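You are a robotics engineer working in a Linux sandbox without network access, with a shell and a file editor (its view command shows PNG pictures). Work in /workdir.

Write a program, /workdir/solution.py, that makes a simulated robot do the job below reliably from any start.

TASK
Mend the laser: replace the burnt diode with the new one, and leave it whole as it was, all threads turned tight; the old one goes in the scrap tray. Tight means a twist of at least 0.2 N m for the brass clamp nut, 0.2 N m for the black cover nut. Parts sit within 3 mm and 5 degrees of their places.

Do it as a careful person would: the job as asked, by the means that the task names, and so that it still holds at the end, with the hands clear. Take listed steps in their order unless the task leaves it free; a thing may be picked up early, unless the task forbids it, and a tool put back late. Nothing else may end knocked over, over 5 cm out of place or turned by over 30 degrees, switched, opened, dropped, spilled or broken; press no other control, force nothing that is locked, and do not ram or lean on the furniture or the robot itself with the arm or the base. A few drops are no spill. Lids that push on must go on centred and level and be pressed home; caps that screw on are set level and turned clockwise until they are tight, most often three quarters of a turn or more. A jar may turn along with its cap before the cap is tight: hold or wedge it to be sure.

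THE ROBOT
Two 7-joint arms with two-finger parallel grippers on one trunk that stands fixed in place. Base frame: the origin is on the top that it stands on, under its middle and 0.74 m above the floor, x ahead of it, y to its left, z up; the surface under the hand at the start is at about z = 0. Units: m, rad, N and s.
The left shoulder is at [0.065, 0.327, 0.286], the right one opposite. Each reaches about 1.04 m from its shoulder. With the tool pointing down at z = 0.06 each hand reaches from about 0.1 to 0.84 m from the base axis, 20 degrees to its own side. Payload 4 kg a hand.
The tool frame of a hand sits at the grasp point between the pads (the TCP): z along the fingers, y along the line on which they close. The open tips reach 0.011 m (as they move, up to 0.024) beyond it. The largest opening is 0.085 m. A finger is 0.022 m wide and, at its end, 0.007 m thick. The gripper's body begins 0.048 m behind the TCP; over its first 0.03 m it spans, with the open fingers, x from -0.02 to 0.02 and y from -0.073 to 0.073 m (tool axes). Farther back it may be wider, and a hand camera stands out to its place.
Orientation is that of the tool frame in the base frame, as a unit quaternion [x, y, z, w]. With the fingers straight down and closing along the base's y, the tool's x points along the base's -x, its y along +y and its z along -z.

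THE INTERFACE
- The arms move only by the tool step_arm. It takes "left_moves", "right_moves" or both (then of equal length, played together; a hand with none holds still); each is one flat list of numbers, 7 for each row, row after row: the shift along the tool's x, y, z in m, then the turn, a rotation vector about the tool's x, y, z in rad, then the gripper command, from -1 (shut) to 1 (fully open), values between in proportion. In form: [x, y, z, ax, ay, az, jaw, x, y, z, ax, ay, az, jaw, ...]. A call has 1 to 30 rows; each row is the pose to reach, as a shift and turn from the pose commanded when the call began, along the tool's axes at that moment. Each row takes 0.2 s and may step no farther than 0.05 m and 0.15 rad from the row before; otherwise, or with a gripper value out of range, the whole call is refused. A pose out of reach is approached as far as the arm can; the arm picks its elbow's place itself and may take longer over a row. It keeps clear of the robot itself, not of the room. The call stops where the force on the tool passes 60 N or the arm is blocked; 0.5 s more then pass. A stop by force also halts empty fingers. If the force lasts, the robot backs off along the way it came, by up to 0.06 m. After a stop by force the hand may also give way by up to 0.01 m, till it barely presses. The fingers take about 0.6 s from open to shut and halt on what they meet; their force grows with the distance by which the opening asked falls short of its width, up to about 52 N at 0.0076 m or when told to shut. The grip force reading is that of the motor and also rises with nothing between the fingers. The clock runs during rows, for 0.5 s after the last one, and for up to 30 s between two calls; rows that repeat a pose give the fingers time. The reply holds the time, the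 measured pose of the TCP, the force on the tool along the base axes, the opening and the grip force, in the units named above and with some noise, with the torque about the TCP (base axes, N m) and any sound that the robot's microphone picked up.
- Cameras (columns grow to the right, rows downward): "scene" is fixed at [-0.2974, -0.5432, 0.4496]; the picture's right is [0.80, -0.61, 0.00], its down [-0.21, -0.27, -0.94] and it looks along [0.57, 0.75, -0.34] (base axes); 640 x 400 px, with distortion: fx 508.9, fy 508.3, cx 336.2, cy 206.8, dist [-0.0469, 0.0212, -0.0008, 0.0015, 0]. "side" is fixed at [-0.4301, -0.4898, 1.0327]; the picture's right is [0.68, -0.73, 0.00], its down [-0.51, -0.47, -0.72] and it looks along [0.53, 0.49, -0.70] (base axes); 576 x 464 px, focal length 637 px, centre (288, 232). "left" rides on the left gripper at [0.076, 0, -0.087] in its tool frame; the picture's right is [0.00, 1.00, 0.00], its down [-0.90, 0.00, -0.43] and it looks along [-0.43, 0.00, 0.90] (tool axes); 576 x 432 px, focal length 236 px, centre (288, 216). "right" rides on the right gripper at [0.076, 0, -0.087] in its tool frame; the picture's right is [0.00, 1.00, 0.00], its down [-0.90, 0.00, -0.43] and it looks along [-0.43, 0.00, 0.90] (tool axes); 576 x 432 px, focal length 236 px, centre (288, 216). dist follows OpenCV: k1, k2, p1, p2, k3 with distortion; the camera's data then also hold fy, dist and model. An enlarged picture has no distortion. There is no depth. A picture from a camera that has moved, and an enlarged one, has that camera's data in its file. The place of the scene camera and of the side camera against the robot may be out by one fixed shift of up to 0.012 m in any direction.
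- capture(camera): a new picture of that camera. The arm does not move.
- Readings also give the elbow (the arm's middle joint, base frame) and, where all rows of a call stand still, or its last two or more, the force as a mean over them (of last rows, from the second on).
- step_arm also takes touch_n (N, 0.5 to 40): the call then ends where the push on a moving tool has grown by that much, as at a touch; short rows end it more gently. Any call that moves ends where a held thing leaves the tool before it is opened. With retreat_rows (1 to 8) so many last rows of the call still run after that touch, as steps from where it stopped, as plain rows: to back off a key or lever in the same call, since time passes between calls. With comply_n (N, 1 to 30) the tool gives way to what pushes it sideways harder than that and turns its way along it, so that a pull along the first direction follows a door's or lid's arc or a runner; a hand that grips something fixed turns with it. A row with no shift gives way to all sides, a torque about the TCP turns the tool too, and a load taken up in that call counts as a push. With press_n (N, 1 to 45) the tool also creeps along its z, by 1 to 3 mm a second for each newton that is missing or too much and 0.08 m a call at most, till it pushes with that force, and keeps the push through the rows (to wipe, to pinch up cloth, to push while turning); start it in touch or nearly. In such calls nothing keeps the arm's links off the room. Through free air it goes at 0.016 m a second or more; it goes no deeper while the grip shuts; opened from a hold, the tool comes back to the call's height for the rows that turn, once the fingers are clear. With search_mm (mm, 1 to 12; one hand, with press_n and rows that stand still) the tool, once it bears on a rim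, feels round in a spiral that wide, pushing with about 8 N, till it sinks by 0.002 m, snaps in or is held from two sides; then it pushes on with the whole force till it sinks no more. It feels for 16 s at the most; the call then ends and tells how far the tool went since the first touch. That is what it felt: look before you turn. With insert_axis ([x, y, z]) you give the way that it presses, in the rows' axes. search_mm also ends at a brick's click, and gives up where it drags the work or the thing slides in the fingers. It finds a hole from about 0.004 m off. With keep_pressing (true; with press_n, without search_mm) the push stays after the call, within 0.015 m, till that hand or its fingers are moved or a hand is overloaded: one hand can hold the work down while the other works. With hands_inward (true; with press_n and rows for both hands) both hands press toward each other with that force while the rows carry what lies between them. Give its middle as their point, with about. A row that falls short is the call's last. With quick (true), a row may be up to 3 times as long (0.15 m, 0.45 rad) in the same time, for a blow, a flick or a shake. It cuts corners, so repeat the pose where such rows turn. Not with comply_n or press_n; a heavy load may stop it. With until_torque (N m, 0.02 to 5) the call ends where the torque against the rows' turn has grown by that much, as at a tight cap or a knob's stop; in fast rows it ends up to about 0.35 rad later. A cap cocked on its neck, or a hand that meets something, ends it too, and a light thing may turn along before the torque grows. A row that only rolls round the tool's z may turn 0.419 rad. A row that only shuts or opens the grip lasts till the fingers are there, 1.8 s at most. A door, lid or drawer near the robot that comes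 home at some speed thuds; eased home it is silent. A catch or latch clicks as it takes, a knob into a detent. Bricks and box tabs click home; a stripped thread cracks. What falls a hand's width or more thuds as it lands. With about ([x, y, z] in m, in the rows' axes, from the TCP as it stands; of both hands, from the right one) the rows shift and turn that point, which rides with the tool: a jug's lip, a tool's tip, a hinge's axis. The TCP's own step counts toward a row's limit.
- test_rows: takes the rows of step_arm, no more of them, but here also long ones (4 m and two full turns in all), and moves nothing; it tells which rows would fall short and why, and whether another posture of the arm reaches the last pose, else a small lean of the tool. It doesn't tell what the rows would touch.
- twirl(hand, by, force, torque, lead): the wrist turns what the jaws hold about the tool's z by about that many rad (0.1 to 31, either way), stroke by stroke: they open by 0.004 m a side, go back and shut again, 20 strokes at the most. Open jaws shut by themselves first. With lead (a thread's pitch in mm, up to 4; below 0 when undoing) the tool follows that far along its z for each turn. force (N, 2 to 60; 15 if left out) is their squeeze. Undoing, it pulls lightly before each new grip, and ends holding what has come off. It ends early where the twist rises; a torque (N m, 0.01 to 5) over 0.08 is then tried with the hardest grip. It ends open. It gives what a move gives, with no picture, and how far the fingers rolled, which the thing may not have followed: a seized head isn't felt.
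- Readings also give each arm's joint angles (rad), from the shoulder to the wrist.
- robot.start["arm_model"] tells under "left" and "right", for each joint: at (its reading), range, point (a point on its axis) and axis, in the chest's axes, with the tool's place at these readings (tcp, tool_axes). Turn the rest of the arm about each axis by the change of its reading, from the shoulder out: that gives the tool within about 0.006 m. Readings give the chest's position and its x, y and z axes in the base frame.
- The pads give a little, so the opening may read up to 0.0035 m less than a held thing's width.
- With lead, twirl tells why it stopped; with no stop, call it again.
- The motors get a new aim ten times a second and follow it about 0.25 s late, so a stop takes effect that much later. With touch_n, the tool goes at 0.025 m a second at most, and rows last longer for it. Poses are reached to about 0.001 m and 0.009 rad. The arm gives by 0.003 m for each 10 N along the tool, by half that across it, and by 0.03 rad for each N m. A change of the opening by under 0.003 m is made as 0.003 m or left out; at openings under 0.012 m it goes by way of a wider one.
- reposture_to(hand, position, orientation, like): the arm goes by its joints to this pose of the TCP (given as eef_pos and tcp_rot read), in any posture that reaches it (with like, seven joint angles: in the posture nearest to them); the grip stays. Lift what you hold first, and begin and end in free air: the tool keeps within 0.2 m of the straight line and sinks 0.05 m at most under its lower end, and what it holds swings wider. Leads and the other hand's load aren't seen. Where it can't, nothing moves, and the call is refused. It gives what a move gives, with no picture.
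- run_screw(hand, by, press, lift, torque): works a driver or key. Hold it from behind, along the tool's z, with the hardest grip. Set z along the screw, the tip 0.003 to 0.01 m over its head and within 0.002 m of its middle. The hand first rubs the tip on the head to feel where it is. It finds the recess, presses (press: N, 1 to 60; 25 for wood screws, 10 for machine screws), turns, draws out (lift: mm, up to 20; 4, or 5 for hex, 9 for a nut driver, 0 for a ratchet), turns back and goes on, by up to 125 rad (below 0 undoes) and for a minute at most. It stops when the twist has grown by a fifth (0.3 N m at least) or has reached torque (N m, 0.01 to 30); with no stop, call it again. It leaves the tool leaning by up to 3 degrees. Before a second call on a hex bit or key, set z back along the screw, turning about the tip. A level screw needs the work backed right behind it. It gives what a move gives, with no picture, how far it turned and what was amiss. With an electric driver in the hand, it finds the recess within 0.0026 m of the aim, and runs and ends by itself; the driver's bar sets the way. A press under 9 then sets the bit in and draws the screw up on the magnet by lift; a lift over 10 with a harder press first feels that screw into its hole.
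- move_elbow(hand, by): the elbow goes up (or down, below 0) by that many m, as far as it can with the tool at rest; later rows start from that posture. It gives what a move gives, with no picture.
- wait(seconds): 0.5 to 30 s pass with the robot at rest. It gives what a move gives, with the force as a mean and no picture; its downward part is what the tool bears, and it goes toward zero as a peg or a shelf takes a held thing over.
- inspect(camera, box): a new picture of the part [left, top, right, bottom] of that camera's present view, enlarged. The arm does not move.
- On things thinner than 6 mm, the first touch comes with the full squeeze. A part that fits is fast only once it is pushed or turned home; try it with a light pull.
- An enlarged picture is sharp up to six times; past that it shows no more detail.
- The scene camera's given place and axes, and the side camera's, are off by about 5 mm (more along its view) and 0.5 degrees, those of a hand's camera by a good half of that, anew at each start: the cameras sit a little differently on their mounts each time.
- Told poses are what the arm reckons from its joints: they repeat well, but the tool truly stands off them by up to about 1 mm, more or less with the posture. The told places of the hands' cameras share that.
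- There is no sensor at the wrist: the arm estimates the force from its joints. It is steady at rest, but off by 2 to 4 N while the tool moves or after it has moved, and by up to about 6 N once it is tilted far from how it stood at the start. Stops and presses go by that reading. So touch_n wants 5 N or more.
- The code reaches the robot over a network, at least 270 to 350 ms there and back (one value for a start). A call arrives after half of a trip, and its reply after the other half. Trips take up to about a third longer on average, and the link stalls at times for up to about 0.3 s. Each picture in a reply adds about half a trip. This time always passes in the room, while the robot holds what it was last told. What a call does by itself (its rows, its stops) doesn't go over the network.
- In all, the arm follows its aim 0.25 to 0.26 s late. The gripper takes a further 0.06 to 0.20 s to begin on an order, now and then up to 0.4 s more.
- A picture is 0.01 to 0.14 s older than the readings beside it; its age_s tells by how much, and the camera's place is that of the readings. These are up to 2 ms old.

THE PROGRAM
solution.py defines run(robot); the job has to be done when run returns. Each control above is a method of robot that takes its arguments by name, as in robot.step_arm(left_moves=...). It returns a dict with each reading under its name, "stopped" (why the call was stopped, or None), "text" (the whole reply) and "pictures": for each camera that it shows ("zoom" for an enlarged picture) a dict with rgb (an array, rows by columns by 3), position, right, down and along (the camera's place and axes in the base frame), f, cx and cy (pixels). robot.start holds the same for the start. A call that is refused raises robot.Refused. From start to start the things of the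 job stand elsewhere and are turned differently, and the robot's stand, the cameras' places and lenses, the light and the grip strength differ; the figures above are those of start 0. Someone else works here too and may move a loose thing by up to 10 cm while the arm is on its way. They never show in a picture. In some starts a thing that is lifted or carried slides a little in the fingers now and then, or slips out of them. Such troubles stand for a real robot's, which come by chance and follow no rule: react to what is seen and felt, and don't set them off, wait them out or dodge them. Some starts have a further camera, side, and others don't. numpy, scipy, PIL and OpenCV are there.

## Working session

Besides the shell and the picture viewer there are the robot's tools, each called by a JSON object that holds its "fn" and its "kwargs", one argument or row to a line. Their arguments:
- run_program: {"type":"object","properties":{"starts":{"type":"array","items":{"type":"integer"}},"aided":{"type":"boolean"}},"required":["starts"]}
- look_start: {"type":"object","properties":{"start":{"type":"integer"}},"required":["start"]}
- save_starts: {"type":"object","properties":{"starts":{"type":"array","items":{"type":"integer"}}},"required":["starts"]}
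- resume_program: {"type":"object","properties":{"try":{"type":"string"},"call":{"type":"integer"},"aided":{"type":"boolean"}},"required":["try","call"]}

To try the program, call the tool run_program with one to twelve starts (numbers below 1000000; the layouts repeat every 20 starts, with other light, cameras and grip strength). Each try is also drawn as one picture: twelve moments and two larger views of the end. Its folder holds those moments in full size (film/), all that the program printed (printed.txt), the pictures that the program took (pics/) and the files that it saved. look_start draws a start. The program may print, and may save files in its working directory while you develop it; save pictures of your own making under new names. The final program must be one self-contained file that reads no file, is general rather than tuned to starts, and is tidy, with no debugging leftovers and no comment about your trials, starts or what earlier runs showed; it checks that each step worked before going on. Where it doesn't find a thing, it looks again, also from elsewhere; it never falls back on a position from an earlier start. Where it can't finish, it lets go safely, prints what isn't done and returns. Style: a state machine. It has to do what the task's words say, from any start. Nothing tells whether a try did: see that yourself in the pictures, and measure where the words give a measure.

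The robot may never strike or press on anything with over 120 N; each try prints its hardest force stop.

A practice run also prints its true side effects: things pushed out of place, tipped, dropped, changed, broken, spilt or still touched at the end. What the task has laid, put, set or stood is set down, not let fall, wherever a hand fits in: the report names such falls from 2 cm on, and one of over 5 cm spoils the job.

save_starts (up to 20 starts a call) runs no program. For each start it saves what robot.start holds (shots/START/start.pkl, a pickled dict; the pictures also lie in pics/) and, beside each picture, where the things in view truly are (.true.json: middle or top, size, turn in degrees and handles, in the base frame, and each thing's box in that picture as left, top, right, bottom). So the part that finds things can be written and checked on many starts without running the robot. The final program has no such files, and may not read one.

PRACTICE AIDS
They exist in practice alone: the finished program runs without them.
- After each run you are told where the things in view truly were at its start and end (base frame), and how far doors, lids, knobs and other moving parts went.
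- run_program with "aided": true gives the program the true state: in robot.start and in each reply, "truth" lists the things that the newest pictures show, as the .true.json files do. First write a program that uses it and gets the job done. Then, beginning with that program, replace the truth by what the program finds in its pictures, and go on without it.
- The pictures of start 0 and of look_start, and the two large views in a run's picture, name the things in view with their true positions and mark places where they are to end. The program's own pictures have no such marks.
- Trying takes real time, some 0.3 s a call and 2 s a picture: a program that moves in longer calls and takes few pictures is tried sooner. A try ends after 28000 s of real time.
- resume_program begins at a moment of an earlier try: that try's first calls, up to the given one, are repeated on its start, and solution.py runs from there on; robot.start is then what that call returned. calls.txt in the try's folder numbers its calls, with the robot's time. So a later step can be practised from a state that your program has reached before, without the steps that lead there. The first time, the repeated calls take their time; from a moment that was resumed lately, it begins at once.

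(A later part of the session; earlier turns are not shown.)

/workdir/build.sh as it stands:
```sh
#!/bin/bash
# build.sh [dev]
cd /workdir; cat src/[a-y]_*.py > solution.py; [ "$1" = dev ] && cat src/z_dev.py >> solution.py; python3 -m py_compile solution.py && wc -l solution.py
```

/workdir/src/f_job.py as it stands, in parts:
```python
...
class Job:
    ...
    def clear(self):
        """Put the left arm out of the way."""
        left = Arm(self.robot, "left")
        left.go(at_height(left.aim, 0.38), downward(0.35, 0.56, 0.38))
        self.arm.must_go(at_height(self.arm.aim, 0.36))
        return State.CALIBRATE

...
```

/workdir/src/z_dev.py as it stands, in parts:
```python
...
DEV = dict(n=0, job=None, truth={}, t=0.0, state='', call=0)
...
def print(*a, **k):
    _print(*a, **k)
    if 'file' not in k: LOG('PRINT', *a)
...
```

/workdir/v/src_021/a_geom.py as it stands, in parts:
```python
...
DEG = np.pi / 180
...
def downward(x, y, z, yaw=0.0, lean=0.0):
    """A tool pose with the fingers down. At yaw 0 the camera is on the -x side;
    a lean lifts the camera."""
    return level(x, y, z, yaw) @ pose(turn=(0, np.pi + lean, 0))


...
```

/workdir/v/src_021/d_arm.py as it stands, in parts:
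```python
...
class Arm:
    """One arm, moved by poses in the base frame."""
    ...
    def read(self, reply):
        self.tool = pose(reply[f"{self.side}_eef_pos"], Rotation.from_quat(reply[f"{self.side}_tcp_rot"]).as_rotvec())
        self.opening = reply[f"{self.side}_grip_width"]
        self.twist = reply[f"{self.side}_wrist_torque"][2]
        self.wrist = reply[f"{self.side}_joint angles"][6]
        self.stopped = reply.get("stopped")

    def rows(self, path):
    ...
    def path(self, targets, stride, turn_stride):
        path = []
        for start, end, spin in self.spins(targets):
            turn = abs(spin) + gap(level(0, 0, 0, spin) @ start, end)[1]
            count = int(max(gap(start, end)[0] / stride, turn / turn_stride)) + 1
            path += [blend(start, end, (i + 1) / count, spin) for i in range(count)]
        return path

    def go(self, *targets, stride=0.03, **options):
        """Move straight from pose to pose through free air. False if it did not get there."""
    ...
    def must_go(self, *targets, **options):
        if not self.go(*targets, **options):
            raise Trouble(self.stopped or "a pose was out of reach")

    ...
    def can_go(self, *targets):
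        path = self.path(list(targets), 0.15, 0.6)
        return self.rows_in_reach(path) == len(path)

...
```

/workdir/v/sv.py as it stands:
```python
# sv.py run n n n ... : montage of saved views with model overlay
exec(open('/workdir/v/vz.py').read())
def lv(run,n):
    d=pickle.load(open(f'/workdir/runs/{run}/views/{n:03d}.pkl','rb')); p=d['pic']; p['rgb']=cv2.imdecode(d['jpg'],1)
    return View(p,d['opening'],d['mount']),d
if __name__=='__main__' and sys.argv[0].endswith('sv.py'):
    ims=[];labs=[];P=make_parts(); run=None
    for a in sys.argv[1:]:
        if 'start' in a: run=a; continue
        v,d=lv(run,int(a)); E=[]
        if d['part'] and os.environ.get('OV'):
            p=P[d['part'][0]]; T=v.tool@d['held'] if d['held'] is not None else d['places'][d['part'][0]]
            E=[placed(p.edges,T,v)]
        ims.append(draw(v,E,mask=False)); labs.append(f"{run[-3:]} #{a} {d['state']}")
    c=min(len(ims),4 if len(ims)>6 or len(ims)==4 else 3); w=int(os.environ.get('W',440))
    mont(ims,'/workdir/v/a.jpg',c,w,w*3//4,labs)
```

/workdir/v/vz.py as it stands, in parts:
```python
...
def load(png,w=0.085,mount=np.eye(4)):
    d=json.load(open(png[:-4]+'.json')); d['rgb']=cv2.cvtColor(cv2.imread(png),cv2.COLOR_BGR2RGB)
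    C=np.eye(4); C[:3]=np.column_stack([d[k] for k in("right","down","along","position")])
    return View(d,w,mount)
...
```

```bash
cd /workdir && cat > lg.sh <<'E'
#!/bin/bash
# lg.sh run from_call to_call : compact log
awk -v a=${2:-0} -v b=${3:-99999} '{c=substr($1,2)+0; if(c>=a&&c<=b)print}' runs/$1/log.txt | grep -v "${X:-roll \|pull \|NEXT\|standing}" | sed -e 's/black cover nut/BNUT/;s/brass clamp nut/YNUT/;s/ truth / T/;s/, /,/g;s/ at (/ (/;s/|y-\?0\.0 /|/g' | cut -c1-${C:-170}
E
chmod +x lg.sh; ./lg.sh 023_start0 358 | grep -v "FIND\|GRASP\|LIFT"; python3 - <<'E'
import pickle,glob
last=None
for f in sorted(glob.glob('/workdir/runs/023_start0/views/*.pkl')):
    t=[x['centre'] for x in pickle.load(open(f,'rb'))['truth'] if 'leaflet' in x['name']]
    if t and t!=last: print(f[-7:],t); last=t
E
```

```text
[358 585] PARK heat shield (210.4,120.3,121.7|y-104.7 t180.0) w 0.0191
[363 595]   held#72 heat shield change(-0.1,-0.3,0.3|y-0.4 t0.7) vs nominal(-0.1,-0.4,0.0|y-0.2 t0.7) [0.97] w 0.0191
[370 604]   sink 0.6 lateral [ 0.7548 -0.0299] [-0.9,1.1,1.0]
[372 607] CHECK heat shield (455.2,-395.5,125.9|y-104.7 t179.6) w 0.0316
[373 607]   see#73 heat shield (455.5,-395.0,0.4|y0.2 t0.2)  [0.98] T[0.456,-0.395,0.042] -90.0 0
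[377 616]   see#74 YNUT (198.5,135.9,59.3|t0.0) off(-0.1,0.1,0.3|t0.0) [1.0] T[0.199,0.136,0.066] -90.0 0
[382 621]   see#75 YNUT (198.6,135.8,58.8|t0.2) off(0.0,-0.0,-0.2|t0.2) [1.0] T[0.199,0.136,0.066] -90.0 0
[387 628] LOOSEN YNUT (198.9,135.8,89.2|y-90.2 t179.7) w 0.0261
[441 752] PARK YNUT (198.7,135.9,119.1|y74.1 t179.9) w 0.0252
[446 762]   held#76 YNUT change(-0.1,-0.5,0.0|t0.8) vs nominal(-0.1,-0.5,-0.6|t0.8) [0.96] w 0.0252
[454 772]   sink -0.1 lateral [-0.3109 -0.3597] [0.8,-0.9,0.1]
[456 775] CHECK YNUT (385.1,-239.2,64.7|y-90.0 t179.6) w 0.0351
[457 775]   see#77 YNUT (384.7,-240.2,-0.3|y-0.1 t0.2)  [0.97] T[0.385,-0.24,0.008] -45.0 0
[460 781]   see#78 clamp bar (198.6,135.8,49.5|y-0.2 t0.1) off(0.0,0.0,-0.5|y-0.2 t0.1) [0.91] T[0.202,0.136,0.055] -90.0 0
[465 787]   see#79 clamp bar (198.4,135.7,50.4|y-0.1 t0.3) off(-0.2,-0.1,0.4|y-0.1 t0.3) [0.95] T[0.202,0.136,0.055] -90.0 0
[470 796] PARK clamp bar (189.0,135.6,105.4|t179.8) w 0.0159
[474 804]   held#80 clamp bar change(-0.2,-0.1,3.3|y-0.5 t1.7) vs nominal(-0.3,-0.1,2.6|y-0.1 t1.6) [0.72,0.94] w 0.0159
[481 813]   sink 1.3 lateral [ 0.4891 -0.3644] [1.8,-1.0,-0.2]
[483 816] CHECK clamp bar (449.8,-179.9,59.1|y-89.8 t178.7) w 0.0229
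[484 816]   see#81 clamp bar (450.1,-190.4,0.4|y-90.0 t0.1)  [0.98] T[0.451,-0.193,0.005] -180.0 0
[487 823]   see#82 burnt diode (227.1,135.3,40.8|y0.1 t2.5) off(-0.5,-0.5,-1.2|y0.1 t2.5) [0.96] T[0.228,0.136,0.042] -90.0 3
[492 829]   see#83 burnt diode (227.1,135.9,42.6|t2.7) off(-0.5,0.1,0.6|y-0.1 t2.7) [0.9] T[0.228,0.136,0.042] -90.0 3
[499 840] SCRAP burnt diode (227.3,131.0,83.2|y-90.2 t155.0) w 0.0157
[503 847]   see#84 scrap tray (139.7,-94.6,-1.0|y-63.4 t0.1)  [0.92] T[0.14,-0.095,0.013] -63.0 0
[505 851]   held#85 burnt diode change(-0.1,0.1,-0.0|y0.2 t0.0) vs nominal(-0.1,0.2,-0.1|y0.3 t0.0) [0.88] w 0.0157
[512 860]   sink 0.7 lateral [0.3782 0.3003] [1.0,-0.7,-0.1]
[514 863] CHECK burnt diode (143.7,-81.1,68.8|y71.2 t155.4) w 0.0241
[515 863]   see#86 burnt diode (144.3,-86.1,11.8|y161.9 t1.0)  [0.96] T[0.145,-0.086,0.012] 72.0 30
[519 872]   see#87 new diode (314.0,-91.4,7.4|y-10.1 t0.3)  [0.96] T[0.314,-0.091,0.008] -100.0 75
[524 879]   see#88 new diode (313.9,-91.3,7.7|y-10.2 t0.7)  [0.87] T[0.314,-0.091,0.008] -100.0 75
[530 889] FIT new diode (313.1,-96.1,49.0|y-100.5 t155.2) w 0.0157
[532 893]   held#89 new diode change(-0.1,-0.0,-0.0|y0.5 t0.8) vs nominal(-0.1,0.0,0.0|y0.4 t0.8) [0.96] w 0.0157
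[535 899]   held#90 new diode change(-0.0,0.0,-0.0|y-0.1 t0.9) vs nominal(-0.1,0.0,0.0|y0.3 t0.8) [0.96] w 0.0157
[550 916]   sink 0.1 lateral [0.2589 0.7886] [-0.1,-1.7,2.8]
[552 919] CHECK new diode (227.2,131.4,97.8|y-90.5 t155.8) w 0.0241
[553 919]   see#91 new diode (226.8,136.5,43.0|y-0.3 t3.6) off(-0.3,0.9,1.0|y-0.2 t3.6) [0.9] T[0.228,0.136,0.042] -90.0 75
[556 925]   see#92 clamp bar (450.3,-190.7,0.4|y-90.0 t0.4)  [0.93] T[0.451,-0.193,0.005] -180.0 0
[561 931]   see#93 clamp bar None guess (450.3,-190.8,0.0|y-90.0 t0.0)  [0.15,0.01,0.16,0.03] T[0.448,-0.129,0.005] -180.0 0
[561 931] PRINT grasp: the clamp bar is no longer there
[565 936]   see#94 clamp bar None guess (450.3,-190.8,0.0|y-90.0 t0.0)  [0.04,0.04,0.04,0.04] 
[569 940]   see#96 clamp bar (446.6,-90.5,-2.6|y-89.8 t0.0)  [0.77] T[0.447,-0.094,0.005] -180.0 0
[574 949]   see#97 clamp bar (446.7,-91.0,0.0|y-90.0 t0.2)  [0.99] T[0.447,-0.094,0.005] -180.0 0
[579 958] FIT clamp bar (447.0,-81.4,55.5|y-90.0 t179.8) w 0.0159
[582 965]   held#98 clamp bar change(0.9,-0.1,0.2|t1.2) vs nominal(0.8,-0.1,0.0|t1.3) [0.86] w 0.0159
[585 970]   held#99 clamp bar change(0.2,-0.0,0.1|t0.9) vs nominal(1.0,-0.1,0.1|y0.1 t1.8) [0.96] w 0.0159
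[603 990]   sink 3.1 lateral [ 0.8638 -0.0493] [4.8,1.6,3.0]
[605 991]   held#100 clamp bar change(0.1,0.0,0.0|t0.9) vs nominal(1.1,-0.1,0.1|t1.7) [0.96] w 0.0159
[625 1014]   sink 3.0 lateral [0.657  0.3833] [4.3,-0.5,2.0]
[627 1015]   held#101 clamp bar change(-1.7,-0.0,1.8|t2.9) vs nominal(-0.7,-0.1,1.9|y0.1 t1.5) [0.79,0.99] w 0.0159
[647 1037]   sink 0.5 lateral [-0.6235  0.1426] [0.1,1.1,0.5]
[649 1040] CHECK clamp bar (190.6,136.1,109.4|y-0.1 t179.2) w 0.0229
[650 1040]   see#102 clamp bar (198.9,135.4,49.7|y-0.2 t0.6) off(0.2,-0.3,-0.3|y-0.1 t0.6) [0.95] T[0.202,0.136,0.054] -90.0 1
[653 1046]   see#103 YNUT (384.7,-240.5,0.3|y-0.1 t0.1)  [1.0] T[0.385,-0.24,0.008] -45.0 0
[658 1052]   see#104 YNUT (384.8,-240.3,-0.3|y-0.1 t0.1)  [0.93] T[0.385,-0.24,0.008] -45.0 0
[663 1061] FIT YNUT (384.9,-240.7,49.7|y-90.2 t179.9) w 0.0252
[665 1066]   held#105 YNUT change(-0.1,-0.4,-0.0|t0.0) vs nominal(-0.1,-0.3,-0.2|t0.0) [0.97] w 0.0252
[668 1071]   held#106 YNUT change(0.0,0.0,-0.0|t0.0) vs nominal(-0.1,-0.3,-0.2|t0.0) [1.0] w 0.0252
[682 1086]   sink -0.4 lateral [ 0.1985 -0.2649] [0.7,0.1,2.8]
[682 1086] TIGHTEN YNUT (199.0,135.8,94.4|y-99.9 t179.4) w 0.0252
[735 1207]     stop stopped in row 24 (right hand): the torque grew by the amount asked; t [0.199,0.1361,0.0877] [2.2,1.3,-0.2] [-0.19,0.17,-0.17]
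[741 1214] CHECK YNUT (199.3,136.0,123.0|y178.2 t179.8) w 0.0351
[742 1214]   see#107 YNUT (198.5,136.0,58.8|y-91.0 t0.1) off(-0.1,0.1,-0.2|y-91.1 t0.1) [0.95] T[0.199,0.136,0.066] -134.0 0
[746 1222]   see#108 heat shield (455.8,-395.4,0.4|y0.2 t0.3)  [0.98] T[0.456,-0.395,0.042] -90.0 0
[751 1228]   see#109 heat shield (455.6,-395.3,0.6|y0.2 t0.1)  [0.95] T[0.456,-0.395,0.042] -90.0 0
[756 1236] FIT heat shield (455.4,-395.7,107.7|y-105.0 t179.8) w 0.0191
[759 1243]   held#110 heat shield change(0.4,0.6,-6.4|y-0.2 t1.0) vs nominal(0.4,0.5,-6.5|t1.0) [0.6,0.99] w 0.0191
[762 1250]   held#111 heat shield change(0.1,0.0,0.1|t1.4) vs nominal(0.5,0.5,-6.4|t1.0) [0.95] w 0.0191
[774 1264]   sink 0.8 lateral [0.6085 0.4797] [0.2,1.4,0.1]
[776 1266] CHECK heat shield (210.4,119.1,146.4|y-105.0 t179.8) w 0.0316
[777 1266]   see#112 heat shield (210.7,120.3,14.5|t0.1) off(0.6,0.4,0.5|y-0.1 t0.1) [0.97] T[0.211,0.12,0.056] -90.0 0
[780 1272]   see#113 red cover (320.4,-385.7,-0.0|t0.3)  [0.99] T[0.32,-0.385,0.056] -90.0 0
[785 1277]   see#114 red cover (320.4,-385.3,0.1|t0.3)  [0.99] T[0.32,-0.385,0.056] -90.0 0
[790 1286] FIT red cover (320.4,-385.3,135.2|y-90.0 t179.7) w 0.0139
[792 1291]   held#115 red cover change(0.2,-0.5,0.4|t0.6) vs nominal(0.2,0.1,0.3|t0.6) [1.0] w 0.0139
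[795 1298]   held#116 red cover change(-0.1,0.1,0.0|t0.0) vs nominal(0.1,0.2,0.3|t0.0) [1.0] w 0.0139
[813 1318]   sink 0.4 lateral [-0.821 -0.228] [2.0,-0.2,-3.6]
[815 1320] CHECK red cover (208.8,119.4,165.1|y-90.0 t180.0) w 0.0304
[816 1320]   see#117 red cover (208.3,119.5,14.2|t0.3) off(-1.1,-0.4,0.2|t0.3) [1.0] T[0.209,0.12,0.07] -90.0 0
[819 1326]   see#118 BNUT (515.4,-179.9,0.2|y0.2 t0.0)  [1.0] T[0.516,-0.18,0.008] -45.0 0
[824 1332]   see#119 BNUT (515.2,-179.9,-0.2|y0.2 t0.2)  [0.94] T[0.516,-0.18,0.008] -45.0 0
[830 1343] FIT BNUT (515.4,-179.8,46.8|y-89.9 t179.9) w 0.0252
[833 1350]   held#120 BNUT change(-0.1,0.1,3.0|t0.0) vs nominal(-0.1,0.0,2.6|t0.0) [0.88,0.91] w 0.0249
[836 1353]   held#121 BNUT change(0.0,0.0,0.0|t0.0) vs nominal(-0.1,0.1,2.6|t0.4) [0.94] w 0.0249
[849 1368]   sink 0.4 lateral [0.066  0.3312] [2.6,1.1,2.7]
[849 1368] TIGHTEN BNUT (209.8,188.3,134.3|y-100.1 t179.7) w 0.0249
[904 1494]     stop stopped in row 18 (right hand): the torque grew by the amount asked; t [0.2097,0.1881,0.1282] [1.7,0.0,1.6] [0.13,-0.02,-0.05]
[910 1501] CHECK BNUT (209.9,187.8,163.6|y-126.7 t179.7) w 0.0348
[911 1501]   see#122 BNUT (209.8,187.7,103.1|y-36.4 t0.1) off(0.2,-0.1,0.1|y-36.4 t0.1) [1.0] T[0.21,0.188,0.11] -81.0 0
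[914 1507]   see#123 BNUT (315.4,-255.4,0.2|y0.1 t0.0)  [1.0] T[0.315,-0.255,0.008] -45.0 0
[919 1512]   see#124 BNUT (315.0,-255.7,-0.1|y0.1 t0.2)  [0.96] T[0.315,-0.255,0.008] -45.0 0
[924 1520] FIT BNUT (314.6,-256.2,46.8|y-90.0 t179.6) w 0.0252
[926 1524]   held#125 BNUT change(-0.1,0.2,0.0|t1.1) vs nominal(-0.1,0.7,-0.5|t1.1) [0.83] w 0.0252
[929 1528]   held#126 BNUT change(-0.0,0.0,0.0|t1.4) vs nominal(-0.1,0.7,-0.5|t1.2) [0.83] w 0.0252
[939 1539]   sink -0.0 lateral [0.0269 0.0067] [1.0,1.4,-1.1]
[939 1539] TIGHTEN BNUT (209.7,51.4,137.0|y-100.1 t179.2) w 0.0252
[996 1662]     stop stopped in row 19 (right hand): the torque grew by the amount asked; t [0.2101,0.0527,0.1295] [1.9,1.7,-2.2] [0.0,0.25,-0.15]
[1006 1674] CHECK BNUT (210.2,52.4,165.0|y-137.2 t179.8) w 0.0348
[1007 1674]   see#127 BNUT (209.7,51.7,102.9|y-46.5 t0.0) off(-0.1,-0.1,-0.1|y-46.5 t0.0) [1.0] T[0.21,0.052,0.11] -90.0 0
[1008 1676] PRINT the laser is mended
[1008 1676] PRINT time 1676.5 calls 1008 pics 127 cpu 38
001.pkl [[0.481, 0.195, 0.133]]
023.pkl [[0.544, 0.199, 0.133]]
```

```bash
cd /workdir && X="NEXT\|standing\|see#\|FIND\|GRASP" ./lg.sh 023_start0 640 770 | sed -n '/TIGHTEN/,/CHECK/p' | cut -c1-130 | head -50
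```

```text
[682 1086] TIGHTEN YNUT (199.0,135.8,94.4|y-99.9 t179.4) w 0.0252
[686 1090]     roll 1.45->1.45 z 94.1 aim 91.7 w 0.0252 tw 0.06 q7 -1.145 [3.5,-1.6,8.6] elb 0.6179
[687 1092]     pull 0.0 -5.8 False
[693 1105]     roll 4.75->4.75 z 92.7 aim 92.8 w 0.0252 tw -0.02 q7 -0.646 [1.3,-1.8,-0.6] elb 0.56
[699 1119]     roll 4.75->4.75 z 91.8 aim 92.1 w 0.0252 tw 0.02 q7 -0.653 [1.0,-0.2,0.2] elb 0.56
[705 1133]     roll 4.75->4.75 z 91.2 aim 91.3 w 0.0252 tw 0.06 q7 -0.644 [3.2,-2.1,-0.3] elb 0.5591
[711 1148]     roll 4.75->4.75 z 90.3 aim 90.5 w 0.0252 tw 0.07 q7 -0.649 [2.6,-0.4,0.1] elb 0.5589
[717 1162]     roll 4.75->4.76 z 89.6 aim 89.8 w 0.0252 tw 0.08 q7 -0.67 [2.3,2.2,1.4] elb 0.563
[723 1176]     roll 4.75->4.75 z 88.7 aim 89.0 w 0.0252 tw 0.23 q7 -0.679 [1.7,-0.1,-0.8] elb 0.5659
[729 1191]     roll 4.75->4.75 z 88.7 aim 88.4 w 0.0252 tw 0.08 q7 -1.571 [3.1,1.9,-0.2] elb 0.6101
[735 1207]     stop stopped in row 24 (right hand): the torque grew by the amount asked; t [0.199,0.1361,0.0877] [2.2,1.3,-0.2] [-
[735 1207]     roll 4.75->4.57 z 87.7 aim 87.7 w 0.0252 tw -0.17 q7 -1.695 [2.2,1.3,-0.2] elb 0.58
[736 1208]     roll 0.04->0.02 z 87.7 aim 87.7 w 0.0252 tw 0.38 q7 -1.714 [2.3,0.9,-0.7] elb 0.581
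[737 1209]     roll 0.04->0.04 z 87.7 aim 87.7 w 0.0252 tw 0.31 q7 -1.744 [2.4,1.8,-0.9] elb 0.5822
[738 1210]     roll 0.04->0.04 z 87.7 aim 87.7 w 0.0252 tw 0.42 q7 -1.775 [2.4,2.7,-1.3] elb 0.583
[739 1211]     roll 0.04->0.04 z 87.7 aim 87.7 w 0.0252 tw 0.51 q7 -1.806 [2.3,2.3,-0.6] elb 0.584
[741 1214] CHECK YNUT (199.3,136.0,123.0|y178.2 t179.8) w 0.0351
```

```bash
cd /workdir && C=230 ./lg.sh 023_start3 108 135 | head -22; echo ------; C=150 ./lg.sh 023_start4 85 135 | head -24; echo -----; X="roll \|pull \|NEXT" C=200 ./lg.sh 023_start8 395 475
```

```text
[108 211]   see#14 BNUT None guess (160.1,238.9,103.0|y-0.3 t0.0)  [0.0,0.0,0.0,0.0] T[0.16,0.238,0.11] -90.0 0
[109 211]     test row 6 (row 6: the arm would meet the other arm; short by 0.057 m and 0.017 rad; no clear posture reaches the last pose from here; it does wit
[110 211]     test row 6 (row 6: the arm would meet the other arm; short by 0.061 m and 0.244 rad; no clear posture reaches the last pose from here; it does wit
[111 211]     test row 6 (row 6: the arm would meet the other arm; short by 0.04 m and 0.192 rad; no clear posture reaches the last pose from here; it does with
[115 220]   see#16 BNUT (159.5,238.5,103.8|t0.0) off(-0.6,-0.4,0.8|y0.3 t0.0) [1.0] T[0.16,0.238,0.11] -90.0 0
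[115 220] GRASP BNUT (199.8,139.5,360.4|y-90.3 t179.7) w 0.0353
[116 220]     test row 2,3,4 (row 2: the arm would meet the other arm; short by 0.061 m and 0.0 rad; no clear posture reaches the last pose from here; it does
[117 220]     test row 2,3,4 (row 2: the arm would meet the other arm; short by 0.065 m and 0.209 rad; no clear posture reaches the last pose from here; it do
[118 220]     test row 2,3,4 (row 2: the arm would meet the other arm; short by 0.091 m and 0.314 rad; no clear posture reaches the last pose from here; it do
[119 220]     test row 2,3,4,5 (row 2: the arm would meet the other arm; short by 0.032 m and 0.209 rad; no clear posture reaches the last pose from here; it
[120 220]     test row 2,3,4,5 (row 2: the arm would meet the other arm; short by 0.057 m and 0.349 rad; no clear posture reaches the last pose from here; it
[121 220]     test row 2,3,4,5,6,7,8 (row 2: the arm would meet the other arm; short by 0.022 m and 0.314 rad; no clear posture reaches the last pose from
[121 220] PRINT grasp: the BNUT is out of reach
[122 224] FIND BNUT (199.6,139.4,360.2|y-90.3 t179.7) w 0.0353
[123 224]     test row 2,3 (row 2: the arm would meet the other arm; short by 0.061 m and 0.0 rad; no clear posture reaches the last pose from here; it does wi
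[124 224]     test row 2,3 (row 2: the arm would meet the other arm; short by 0.062 m and 0.052 rad; no clear posture reaches the last pose from here; it does 
[125 224]     test row 2,3,4 (row 2: the arm would meet the other arm; short by 0.038 m and 0.279 rad; no clear posture reaches the last pose from here; it do
[126 224]   see#17 BNUT (159.4,238.5,103.8|t0.0) off(-0.7,-0.4,0.8|y0.3 t0.0) [1.0] T[0.16,0.238,0.11] -90.0 0
[126 224] GRASP BNUT (199.6,139.4,360.2|y-90.3 t179.7) w 0.0353
[127 224]     test row 2,3,4 (row 2: the arm would meet the other arm; short by 0.061 m and 0.0 rad; no clear posture reaches the last pose from here; it does
[128 224]     test row 2,3,4 (row 2: the arm would meet the other arm; short by 0.065 m and 0.209 rad; no clear posture reaches the last pose from here; it do
[129 224]     test row 2,3,4 (row 2: the arm would meet the other arm; short by 0.091 m and 0.314 rad; no clear posture reaches the last pose from here; it do
------
[91 187] LIFT BNUT (159.6,102.6,140.5|y48.9 t180.0) w 0.0251
[92 189] PARK BNUT (160.3,101.9,158.9|y48.9 t179.9) w 0.0251
[97 200]   held#13 BNUT None [0.13,0.17,0.17,0.2,0.11,0.17,0.15,0.16] w 0.0251
[108 213]   sink -5.8 lateral [0.3    0.1992] [0.5,-0.3,4.5]
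[110 221] CHECK BNUT (439.8,-245.0,55.7|y-89.8 t179.8) w 0.0361
[111 221]   see#14 BNUT None guess (440.3,-244.8,-5.7|y0.1 t0.1)  [0.32,0.15,0.35,0.09] T[0.441,-0.244,0.013] -89.0 90
[111 221] PRINT check: the BNUT is not where it was put
[112 225] FIND BNUT (439.9,-244.1,165.1|y-90.0 t179.7) w 0.0361
[115 226]   see#15 BNUT None guess (440.3,-244.8,-5.7|y0.1 t0.1)  [0.44,0.17,0.41,0.17] T[0.441,-0.244,0.013] -89.0 90
[119 229]   see#17 BNUT (441.3,-242.3,0.5|t0.0)  [0.53,0.12,0.45,0.12] T[0.441,-0.244,0.013] -89.0 90
[119 229] GRASP BNUT (440.7,-245.2,216.0|y-100.3 t179.9) w 0.0361
[124 236]   see#18 BNUT None guess (441.2,-242.4,0.0|t0.0)  [0.36,0.22,0.45,0.17] T[0.441,-0.244,0.013] -89.0 90
[124 236] PRINT grasp: the BNUT is no longer there
[125 240] FIND BNUT (440.9,-242.2,165.4|y-89.8 t179.8) w 0.0361
[128 241]   see#19 BNUT None guess (441.2,-242.4,0.0|t0.0)  [0.35,0.17,0.39,0.15] T[0.441,-0.244,0.013] -89.0 90
[132 244]   see#21 BNUT (441.3,-242.2,0.1|t0.0)  [0.52,0.09,0.48,0.08] T[0.441,-0.244,0.013] -89.0 90
[132 244] GRASP BNUT (441.1,-242.3,215.5|y-100.1 t179.7) w 0.0361
-----
[399 728]   see#41 new diode None guess (328.6,-135.0,11.9|y7.7 t9.0)  [0.15,0.11,0.18,0.11] T[0.408,-0.184,0.008] 3.0 74
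[399 728] PRINT grasp: the new diode is no longer there
[400 732] FIND new diode (329.6,-143.7,165.6|y-82.3 t145.9) w 0.0243
[403 735]   see#42 new diode None guess (328.6,-135.0,11.9|y7.7 t9.0)  [0.19,0.16,0.23,0.18] T[0.408,-0.184,0.008] 3.0 74
[407 738]   see#44 new diode (408.1,-184.2,7.5|y92.7 t0.4)  [0.95] T[0.408,-0.184,0.008] 3.0 74
[407 738] GRASP new diode (328.5,-135.0,216.2|y-100.2 t179.6) w 0.0243
[407 738]   standing (408.0,-183.9,8.0|y92.8 t0.0) moved [-0.1029  0.2244  0.5189] [0.94]
[408 738]     test row 5,6 (row 5: joint 4 at its end (1 is at the shoulder); short by 0.003 m and 0.035 rad; no clear posture reaches the last pose from here;
[413 755]   see#45 new diode (408.0,-184.0,8.0|y92.7 t0.2)  [0.79] T[0.408,-0.184,0.008] 3.0 74
[413 755]   standing (408.0,-184.0,8.0|y92.7 t0.0) moved [-0.0262 -0.0006 -0.0333] [0.79]
[415 760]     stop stopped in row 7 (right hand): the force on the tool changed by as muc [0.4207,-0.1828,0.029] [0.9,0.3,2.6] [-0.15,0.18,-0.06]
[417 762] LIFT new diode (419.4,-184.3,29.1|y-177.0 t169.8) w 0.0157
[418 764] FIT new diode (420.4,-183.7,49.1|y-177.1 t170.0) w 0.0157
[418 764] PRINT fit: the new diode needs another grip
[418 764] PARK new diode (420.4,-183.7,49.1|y-177.1 t170.0) w 0.0157
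[422 771]   held#46 new diode change(0.1,-0.2,-0.0|y0.1 t0.0) vs nominal(-0.1,-10.7,-2.7|y179.8 t14.8) [0.82] w 0.0157
[429 779]   sink -0.1 lateral [-0.0529  0.7301] [3.1,-0.6,0.8]
[431 782] FIND new diode (255.2,-151.6,64.5|y90.1 t170.2) w 0.024
[435 791]   see#47 new diode (254.6,-140.0,7.2|y-0.3 t0.2)  [0.94] T[0.255,-0.14,0.008] -90.0 75
[435 791] GRASP new diode (255.6,-139.1,159.6|y-89.7 t179.9) w 0.024
[435 791]   standing (254.6,-139.8,8.0|y-0.3 t0.0) moved [-0.003   0.2294  0.751 ] [0.94]
[436 791]     test row 3 (row 3: joint 4 at its end (1 is at the shoulder); short by 0.096 m and 0.0 rad; no clear posture reaches the last pose from here; it d
[441 797]   see#48 new diode (255.1,-139.9,7.8|y-0.2 t0.3)  [0.94] T[0.255,-0.14,0.008] -90.0 75
[441 797]   standing (255.1,-139.8,8.0|y-0.2 t0.0) moved [-0.0073  0.0911  0.2436] [0.95]
[448 807] LIFT new diode (255.7,-141.1,27.4|y-90.2 t170.0) w 0.0157
[449 809] FIT new diode (254.0,-141.6,47.7|y-90.2 t169.8) w 0.0157
[449 809] PRINT fit: the new diode needs another grip
[449 809] PARK new diode (254.0,-141.6,47.7|y-90.2 t169.8) w 0.0157
[453 814]   held#49 new diode change(-0.1,-0.7,0.1|y-0.1 t1.4) vs nominal(-0.1,1.0,1.7|t13.5) [0.98] w 0.0157
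[461 824]   sink -1.2 lateral [0.1546 0.1177] [1.6,-0.7,5.7]
[463 827] FIND new diode (259.7,-145.7,61.2|y-90.2 t168.4) w 0.024
[466 830]   see#50 new diode (260.2,-144.0,7.1|y-0.1 t0.0)  [0.97] T[0.261,-0.144,0.008] -90.0 75
[466 830] GRASP new diode (260.4,-145.1,159.9|y-90.3 t179.9) w 0.024
[466 830]   standing (260.2,-143.7,8.0|y-0.1 t0.0) moved [0.0058 0.304  0.9395] [0.96]
[467 830]     test row 3 (row 3: joint 4 at its end (1 is at the shoulder); short by 0.085 m and 0.0 rad; no clear posture reaches the last pose from here; it d
[472 836]   see#51 new diode (260.1,-144.1,7.6|y-0.1 t0.2)  [0.95] T[0.261,-0.144,0.008] -90.0 75
[472 836]   standing (260.1,-143.9,8.0|y-0.1 t0.0) moved [-0.008   0.1727  0.4371] [0.95]
```

```bash
cd /workdir && python3 v/sv.py 023_start4 13 14 17 023_start0 17 22 25 26 59; grep -h "would meet" runs/023_start3/log.txt | head -1; grep -n "test_rows" runs/023_start3/calls.txt | head -3 | cut -c1-300; X="NEXT" C=150 ./lg.sh 023_start4 76 97
```

```text
[105 211]     test row 6 (row 6: the arm would meet the other arm; short by 0.042 m and 0.0 rad; no clear posture reaches the last pose from here; it does with 
3:3 4.0 s test_rows
24:24 45.3 s test_rows
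27:27 51.4 s test_rows
[76 153]     roll -5.28->-5.28 z 135.3 aim 135.0 w 0.0251 tw -0.06 q7 1.798 [2.0,0.7,2.0] elb 0.5359
[77 155]     pull 0.1 -6.0 False
[83 170]     roll -5.28->-5.28 z 136.0 aim 135.8 w 0.0251 tw -0.03 q7 1.791 [-0.1,2.1,1.1] elb 0.535
[84 171]     pull 0.1 -7.2 False
[90 186]     roll -5.28->-5.29 z 136.7 aim 136.6 w 0.0251 tw 0.04 q7 1.735 [-1.2,0.2,-0.1] elb 0.506
[91 187]     pull 3.8 -1.1 True
[91 187] LIFT BNUT (159.6,102.6,140.5|y48.9 t180.0) w 0.0251
[92 189] PARK BNUT (160.3,101.9,158.9|y48.9 t179.9) w 0.0251
[97 200]   held#13 BNUT None [0.13,0.17,0.17,0.2,0.11,0.17,0.15,0.16] w 0.0251
```

View /workdir/v/a.jpg

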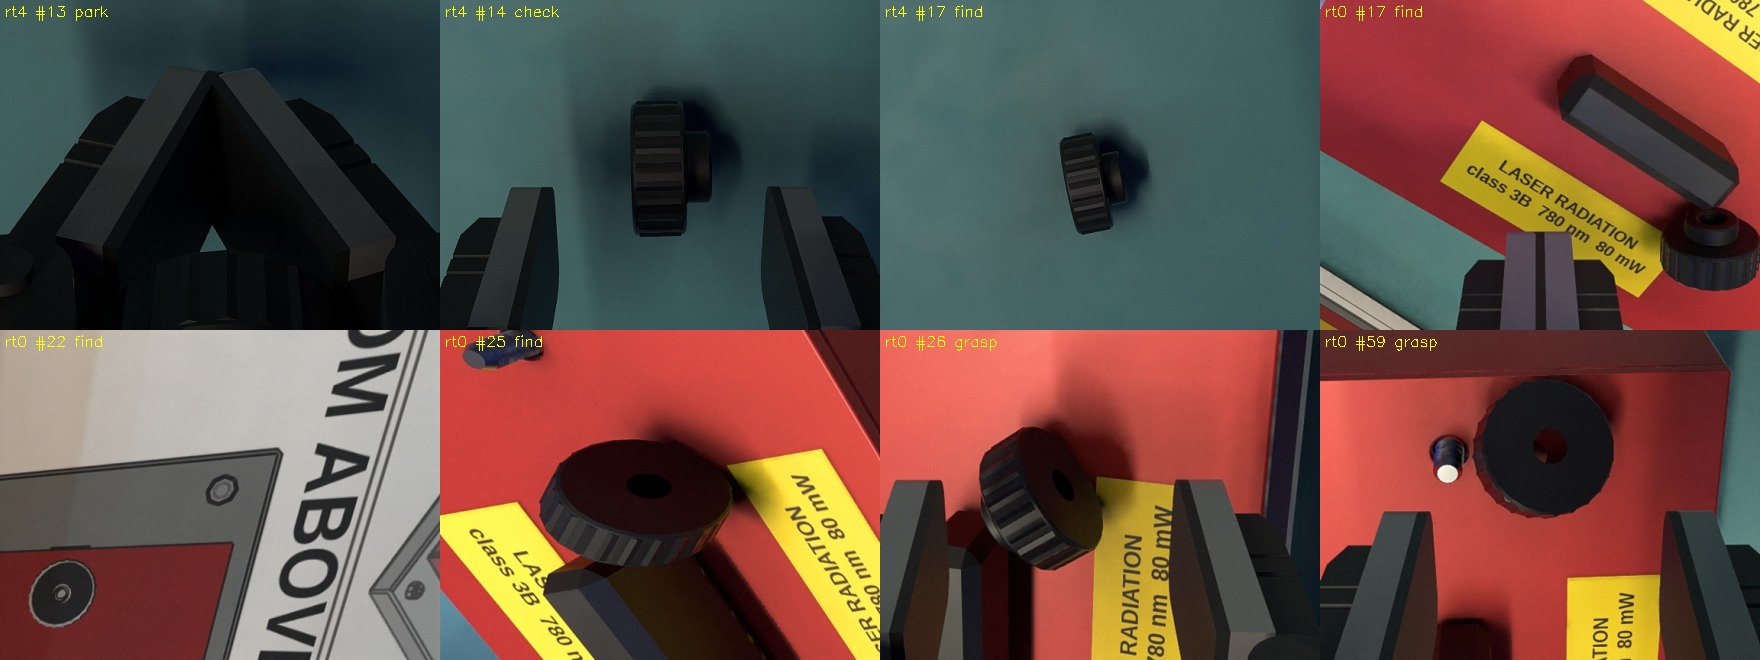

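```bash
cd /workdir && cat > devcfg.py <<'E'
def _reach(j):
    a=j.arm; left=Arm(j.robot,'left')
    a.must_go(downward(0.25,0.1,0.25,-90*DEG))
    def test(tag):
        o=j.robot.wait(seconds=0.5); s=''
        for x,y,z in ((0.16,0.238,0.131),(0.21,0.288,0.131),(0.16,0.17,0.255)):
            s+=' |'
            for yaw in range(-180,180,30):
                s+='X' if a.can_go(downward(0.25,0.1,0.25,yaw*DEG),downward(x,y,z,yaw*DEG)) else '.'
        print(tag,np.round(o['left_joint angles'][:4],2),o['left_elbow'],s)
    test('A')
    print(j.robot.test_rows(**a.rows(a.path([downward(0.16,0.238,0.131,-90*DEG)],0.15,0.6)))['text'][:420])
    for by in (-0.1,):
        try: left.read(j.robot.move_elbow(hand='left',by=by)); left.aim=left.tool; test(f'elbow{by}')
        except j.robot.Refused as e: print(e)
    for tag,p in (('B',(0.15,0.62,0.38)),('C',(-0.1,0.6,0.38)),('D',(-0.25,0.45,0.38))):
        print(left.go(downward(*p,60*DEG))); test(tag)
j.clear(); _reach(j); DEV['stop_at']='clear'
E
./build.sh dev
```

```text
1346 solution.py
```

{"fn": "run_program", "kwargs": {
  "starts": [3],
  "aided": true
}}

```text
start 3: the program ran to its end; ended at 88 s after 194 calls; force stops 0; side effects: none; picture: runs/024_start3/film.png
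truly, at the start (base frame, m): diode middle [0.147, -0.071, 0.008], turned 54.0 degrees; red laser cover middle [0.16, 0.17, 0.07], turned -90.0 degrees; black cover nut middle [0.16, 0.238, 0.11], turned -90.0 degrees; black cover nut middle [0.16, 0.102, 0.11], turned -90.0 degrees; scrap tray top [0.035, -0.196, 0.004], turned 121.0 degrees; laser leaflet middle [0.367, 0.288, 0.133], turned -90.0 degrees; diode keeper middle [0.25, -0.065, 0.01], turned -90.0 degrees
truly, at the end (base frame, m): diode middle [0.147, -0.071, 0.008], turned 54.0 degrees; red laser cover middle [0.16, 0.17, 0.07], turned -90.0 degrees; black cover nut middle [0.16, 0.238, 0.11], turned -90.0 degrees; black cover nut middle [0.16, 0.102, 0.11], turned -90.0 degrees; scrap tray top [0.035, -0.196, 0.004], turned 121.0 degrees; laser leaflet middle [0.367, 0.288, 0.133], turned -90.0 degrees; diode keeper middle [0.25, -0.065, 0.01], turned -90.0 degrees
A [-2.86 -0.51 -1.49  1.46] [0.2602, 0.2598, 0.649]  |............ |............ |XX....XXXXXX
right hand would fall short: row 2 (row 2: the arm would meet the other arm; short by 0.065 m and 0.0 rad; no clear posture reaches the last pose from here; it does with the tool turned by [0.0, 0.262, 0.0] rad about the base axes)
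elbow-0.1 [-3.01 -0.87 -1.05  1.46] [0.3831, 0.2788, 0.551]  |............ |............ |.......XXXXX
True
B [-3.06 -0.32 -1.33  1.62] [0.196, 0.3091, 0.6841]  |............ |............ |XXXXXXXXXXXX
True
C [-2.69  0.02 -0.59  1.61] [0.0542, 0.3259, 0.707]  |XXXX..XXXXXX |XXXXXXXXXXXX |XXXXXXXXXXXX
True
D [-2.68  0.04  0.09  1.58] [0.0421, 0.3331, 0.706]  |XXXX..XXXXXX |XXXXXXXXXXXX |XXXXXXXXXXXX
the laser is mended
time 88.0 calls 194 pics 0 cpu 1
```

```bash
cd /workdir && rm devcfg.py; python3 - <<'E'
import pickle,numpy as np
np.set_printoptions(precision=2,suppress=True,linewidth=200)
for s in range(20):
    d=pickle.load(open(f'shots/{s}/start.pkl','rb'))
    print(s,np.array(d['left_eef_pos']),np.array(d['left_joint angles']),np.array(d['left_elbow']),'|',np.array(d['right_joint angles']),np.array(d['right_elbow']))
m=d['arm_model']['left']
print(m)
E
```

```text
0 [0.42 0.34 0.34] [ 2.06 -0.68  1.32  1.64  0.66  1.68  2.41] [0.19 0.56 0.62] | [ 0.68  0.29 -0.1   1.4   0.03  1.45  2.36] [ 0.16 -0.26  0.69]
1 [0.47 0.53 0.34] [-0.05  0.38  0.63  1.34 -0.22  1.49 -2.48] [0.22 0.34 0.67] | [ 0.8   0.35 -0.01  1.32  0.    1.47  2.33] [ 0.17 -0.23  0.68]
2 [0.36 0.52 0.39] [-0.16  0.08  0.45  1.5  -0.04  1.56 -2.54] [0.1  0.34 0.7 ] | [ 0.83  0.38 -0.01  1.15  0.    1.61  2.31] [ 0.17 -0.22  0.68]
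3 [0.38 0.39 0.34] [-2.25 -0.65 -1.21  1.68 -0.61  1.7  -2.1 ] [0.22 0.12 0.62] | [ 0.89  0.4   0.08  1.37 -0.03  1.38  2.33] [ 0.17 -0.21  0.67]
4 [0.36 0.49 0.4 ] [-0.12  0.07  0.41  1.5  -0.03  1.58 -2.61] [0.09 0.34 0.7 ] | [ 0.82  0.36  0.02  1.38 -0.01  1.4   2.34] [ 0.17 -0.23  0.68]
5 [0.52 0.35 0.3 ] [ 0.57  0.48  1.01  1.43 -0.41  1.45 -2.7 ] [0.23 0.23 0.66] | [ 0.18  0.41 -0.53  1.43  0.2   1.36  2.42] [ 0.22 -0.31  0.67]
6 [0.39 0.49 0.38] [-0.01  0.12  0.54  1.5  -0.06  1.54 -2.6 ] [0.11 0.34 0.7 ] | [ 0.92  0.44  0.07  1.29 -0.03  1.41  2.3 ] [ 0.17 -0.19  0.67]
7 [0.39 0.49 0.3 ] [ 0.09  0.16  0.66  1.72 -0.1   1.29 -2.55] [0.13 0.33 0.7 ] | [ 0.84  0.42 -0.01  1.41  0.    1.31  2.29] [ 0.18 -0.2   0.67]
8 [0.34 0.31 0.4 ] [ 1.51 -0.33  1.04  1.66  0.29  1.65  2.67] [0.06 0.46 0.69] | [ 0.65  0.5  -0.06  0.99  0.03  1.65  2.44] [ 0.23 -0.21  0.65]
9 [0.44 0.32 0.3 ] [ 2.18 -0.74  1.4   1.7   0.73  1.59  2.31] [0.23 0.55 0.6 ] | [ 0.56  0.27 -0.19  1.57  0.05  1.31  2.38] [ 0.16 -0.28  0.69]
10 [0.43 0.34 0.39] [ 1.04  0.28  1.43  1.49 -0.28  1.61 -2.78] [0.13 0.23 0.69] | [ 0.64  0.29 -0.12  1.53  0.03  1.32  2.38] [ 0.16 -0.26  0.69]
11 [0.36 0.45 0.39] [-0.1   0.02  0.28  1.59 -0.01  1.53 -2.76] [0.07 0.34 0.71] | [ 0.78  0.37 -0.02  1.49  0.01  1.28  2.34] [ 0.17 -0.23  0.68]
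12 [0.36 0.29 0.4 ] [ 2.05 -0.59  1.1   1.61  0.53  1.79  2.24] [0.17 0.53 0.64] | [ 0.75  0.27  0.02  1.22 -0.    1.66  2.41] [ 0.14 -0.26  0.69]
13 [0.41 0.36 0.4 ] [-1.07  0.54 -1.71  1.43  0.55  1.76  2.59] [0.15 0.52 0.65] | [ 0.61  0.47 -0.07  1.07  0.03  1.6   2.47] [ 0.22 -0.23  0.66]
14 [0.41 0.36 0.37] [ 1.93 -0.52  1.4   1.59  0.51  1.64  2.63] [0.14 0.52 0.66] | [ 0.66  0.3  -0.12  1.47  0.04  1.37  2.36] [ 0.16 -0.26  0.69]
15 [0.32 0.19 0.39] [ 0.58 -0.04  0.1   1.65  0.01  1.54  2.66] [0.05 0.34 0.71] | [ 0.42  0.2  -0.32  1.43  0.07  1.52  2.4 ] [ 0.14 -0.3   0.7 ]
16 [0.43 0.17 0.32] [-0.33  0.39 -1.05  1.54  0.34  1.41  2.39] [0.2  0.39 0.68] | [ 0.2   0.13 -0.46  1.52  0.06  1.51  2.48] [ 0.11 -0.33  0.7 ]
17 [0.42 0.6  0.34] [-0.32  0.34  0.49  1.37 -0.16  1.48 -2.34] [0.19 0.38 0.68] | [ 0.88  0.46  0.    1.35 -0.    1.33  2.26] [ 0.18 -0.19  0.66]
18 [0.49 0.37 0.31] [ 0.68  0.45  1.18  1.53 -0.42  1.44 -2.62] [0.21 0.22 0.66] | [ 0.76  0.3  -0.01  1.2   0.    1.64  2.37] [ 0.16 -0.25  0.69]
19 [0.44 0.43 0.34] [ 0.15  0.22  0.53  1.53 -0.11  1.42 -2.75] [0.15 0.32 0.7 ] | [ 0.81  0.37  0.    1.38 -0.    1.4   2.33] [ 0.17 -0.22  0.68]
{'at': [0.14731, 0.21764, 0.52988, 1.53205, -0.11135, 1.42105, -2.75326], 'range': [[-3.05433, 3.05433], [-2.19911, 2.19911], [-3.05433, 3.05433], [0.03491, 2.53073], [-3.05433, 3.05433], [-2.04204, 2.04204], [-3.05433, 3.05433]], 'point': [[0.06, 0.33, -0.1283], [0.0608, 0.3353, 0.0], [0.1066, 0.335, 0.2055], [0.1539, 0.3224, 0.4102], [0.3469, 0.3946, 0.3786], [0.4439, 0.4341, 0.3629], [0.4442, 0.4339, 0.1954]], 'axis': [[0.0, 0.0, -1.0], [0.1468, 0.9892, 0.0], [0.2135, -0.0317, 0.9764], [-0.3615, 0.926, 0.1091], [0.9152, 0.3747, -0.1483], [-0.379, 0.9254, -0.0009], [0.0011, -0.0005, -1.0]], 'slides': [False, False,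 False, False, False, False, False], 'tcp': [0.4444, 0.4338, 0.0534], 'tool_axes': [[-1.0, -0.0005, -0.0011], [-0.0005, 1.0, -0.0005], [0.0011, -0.0005, -1.0]]}
```

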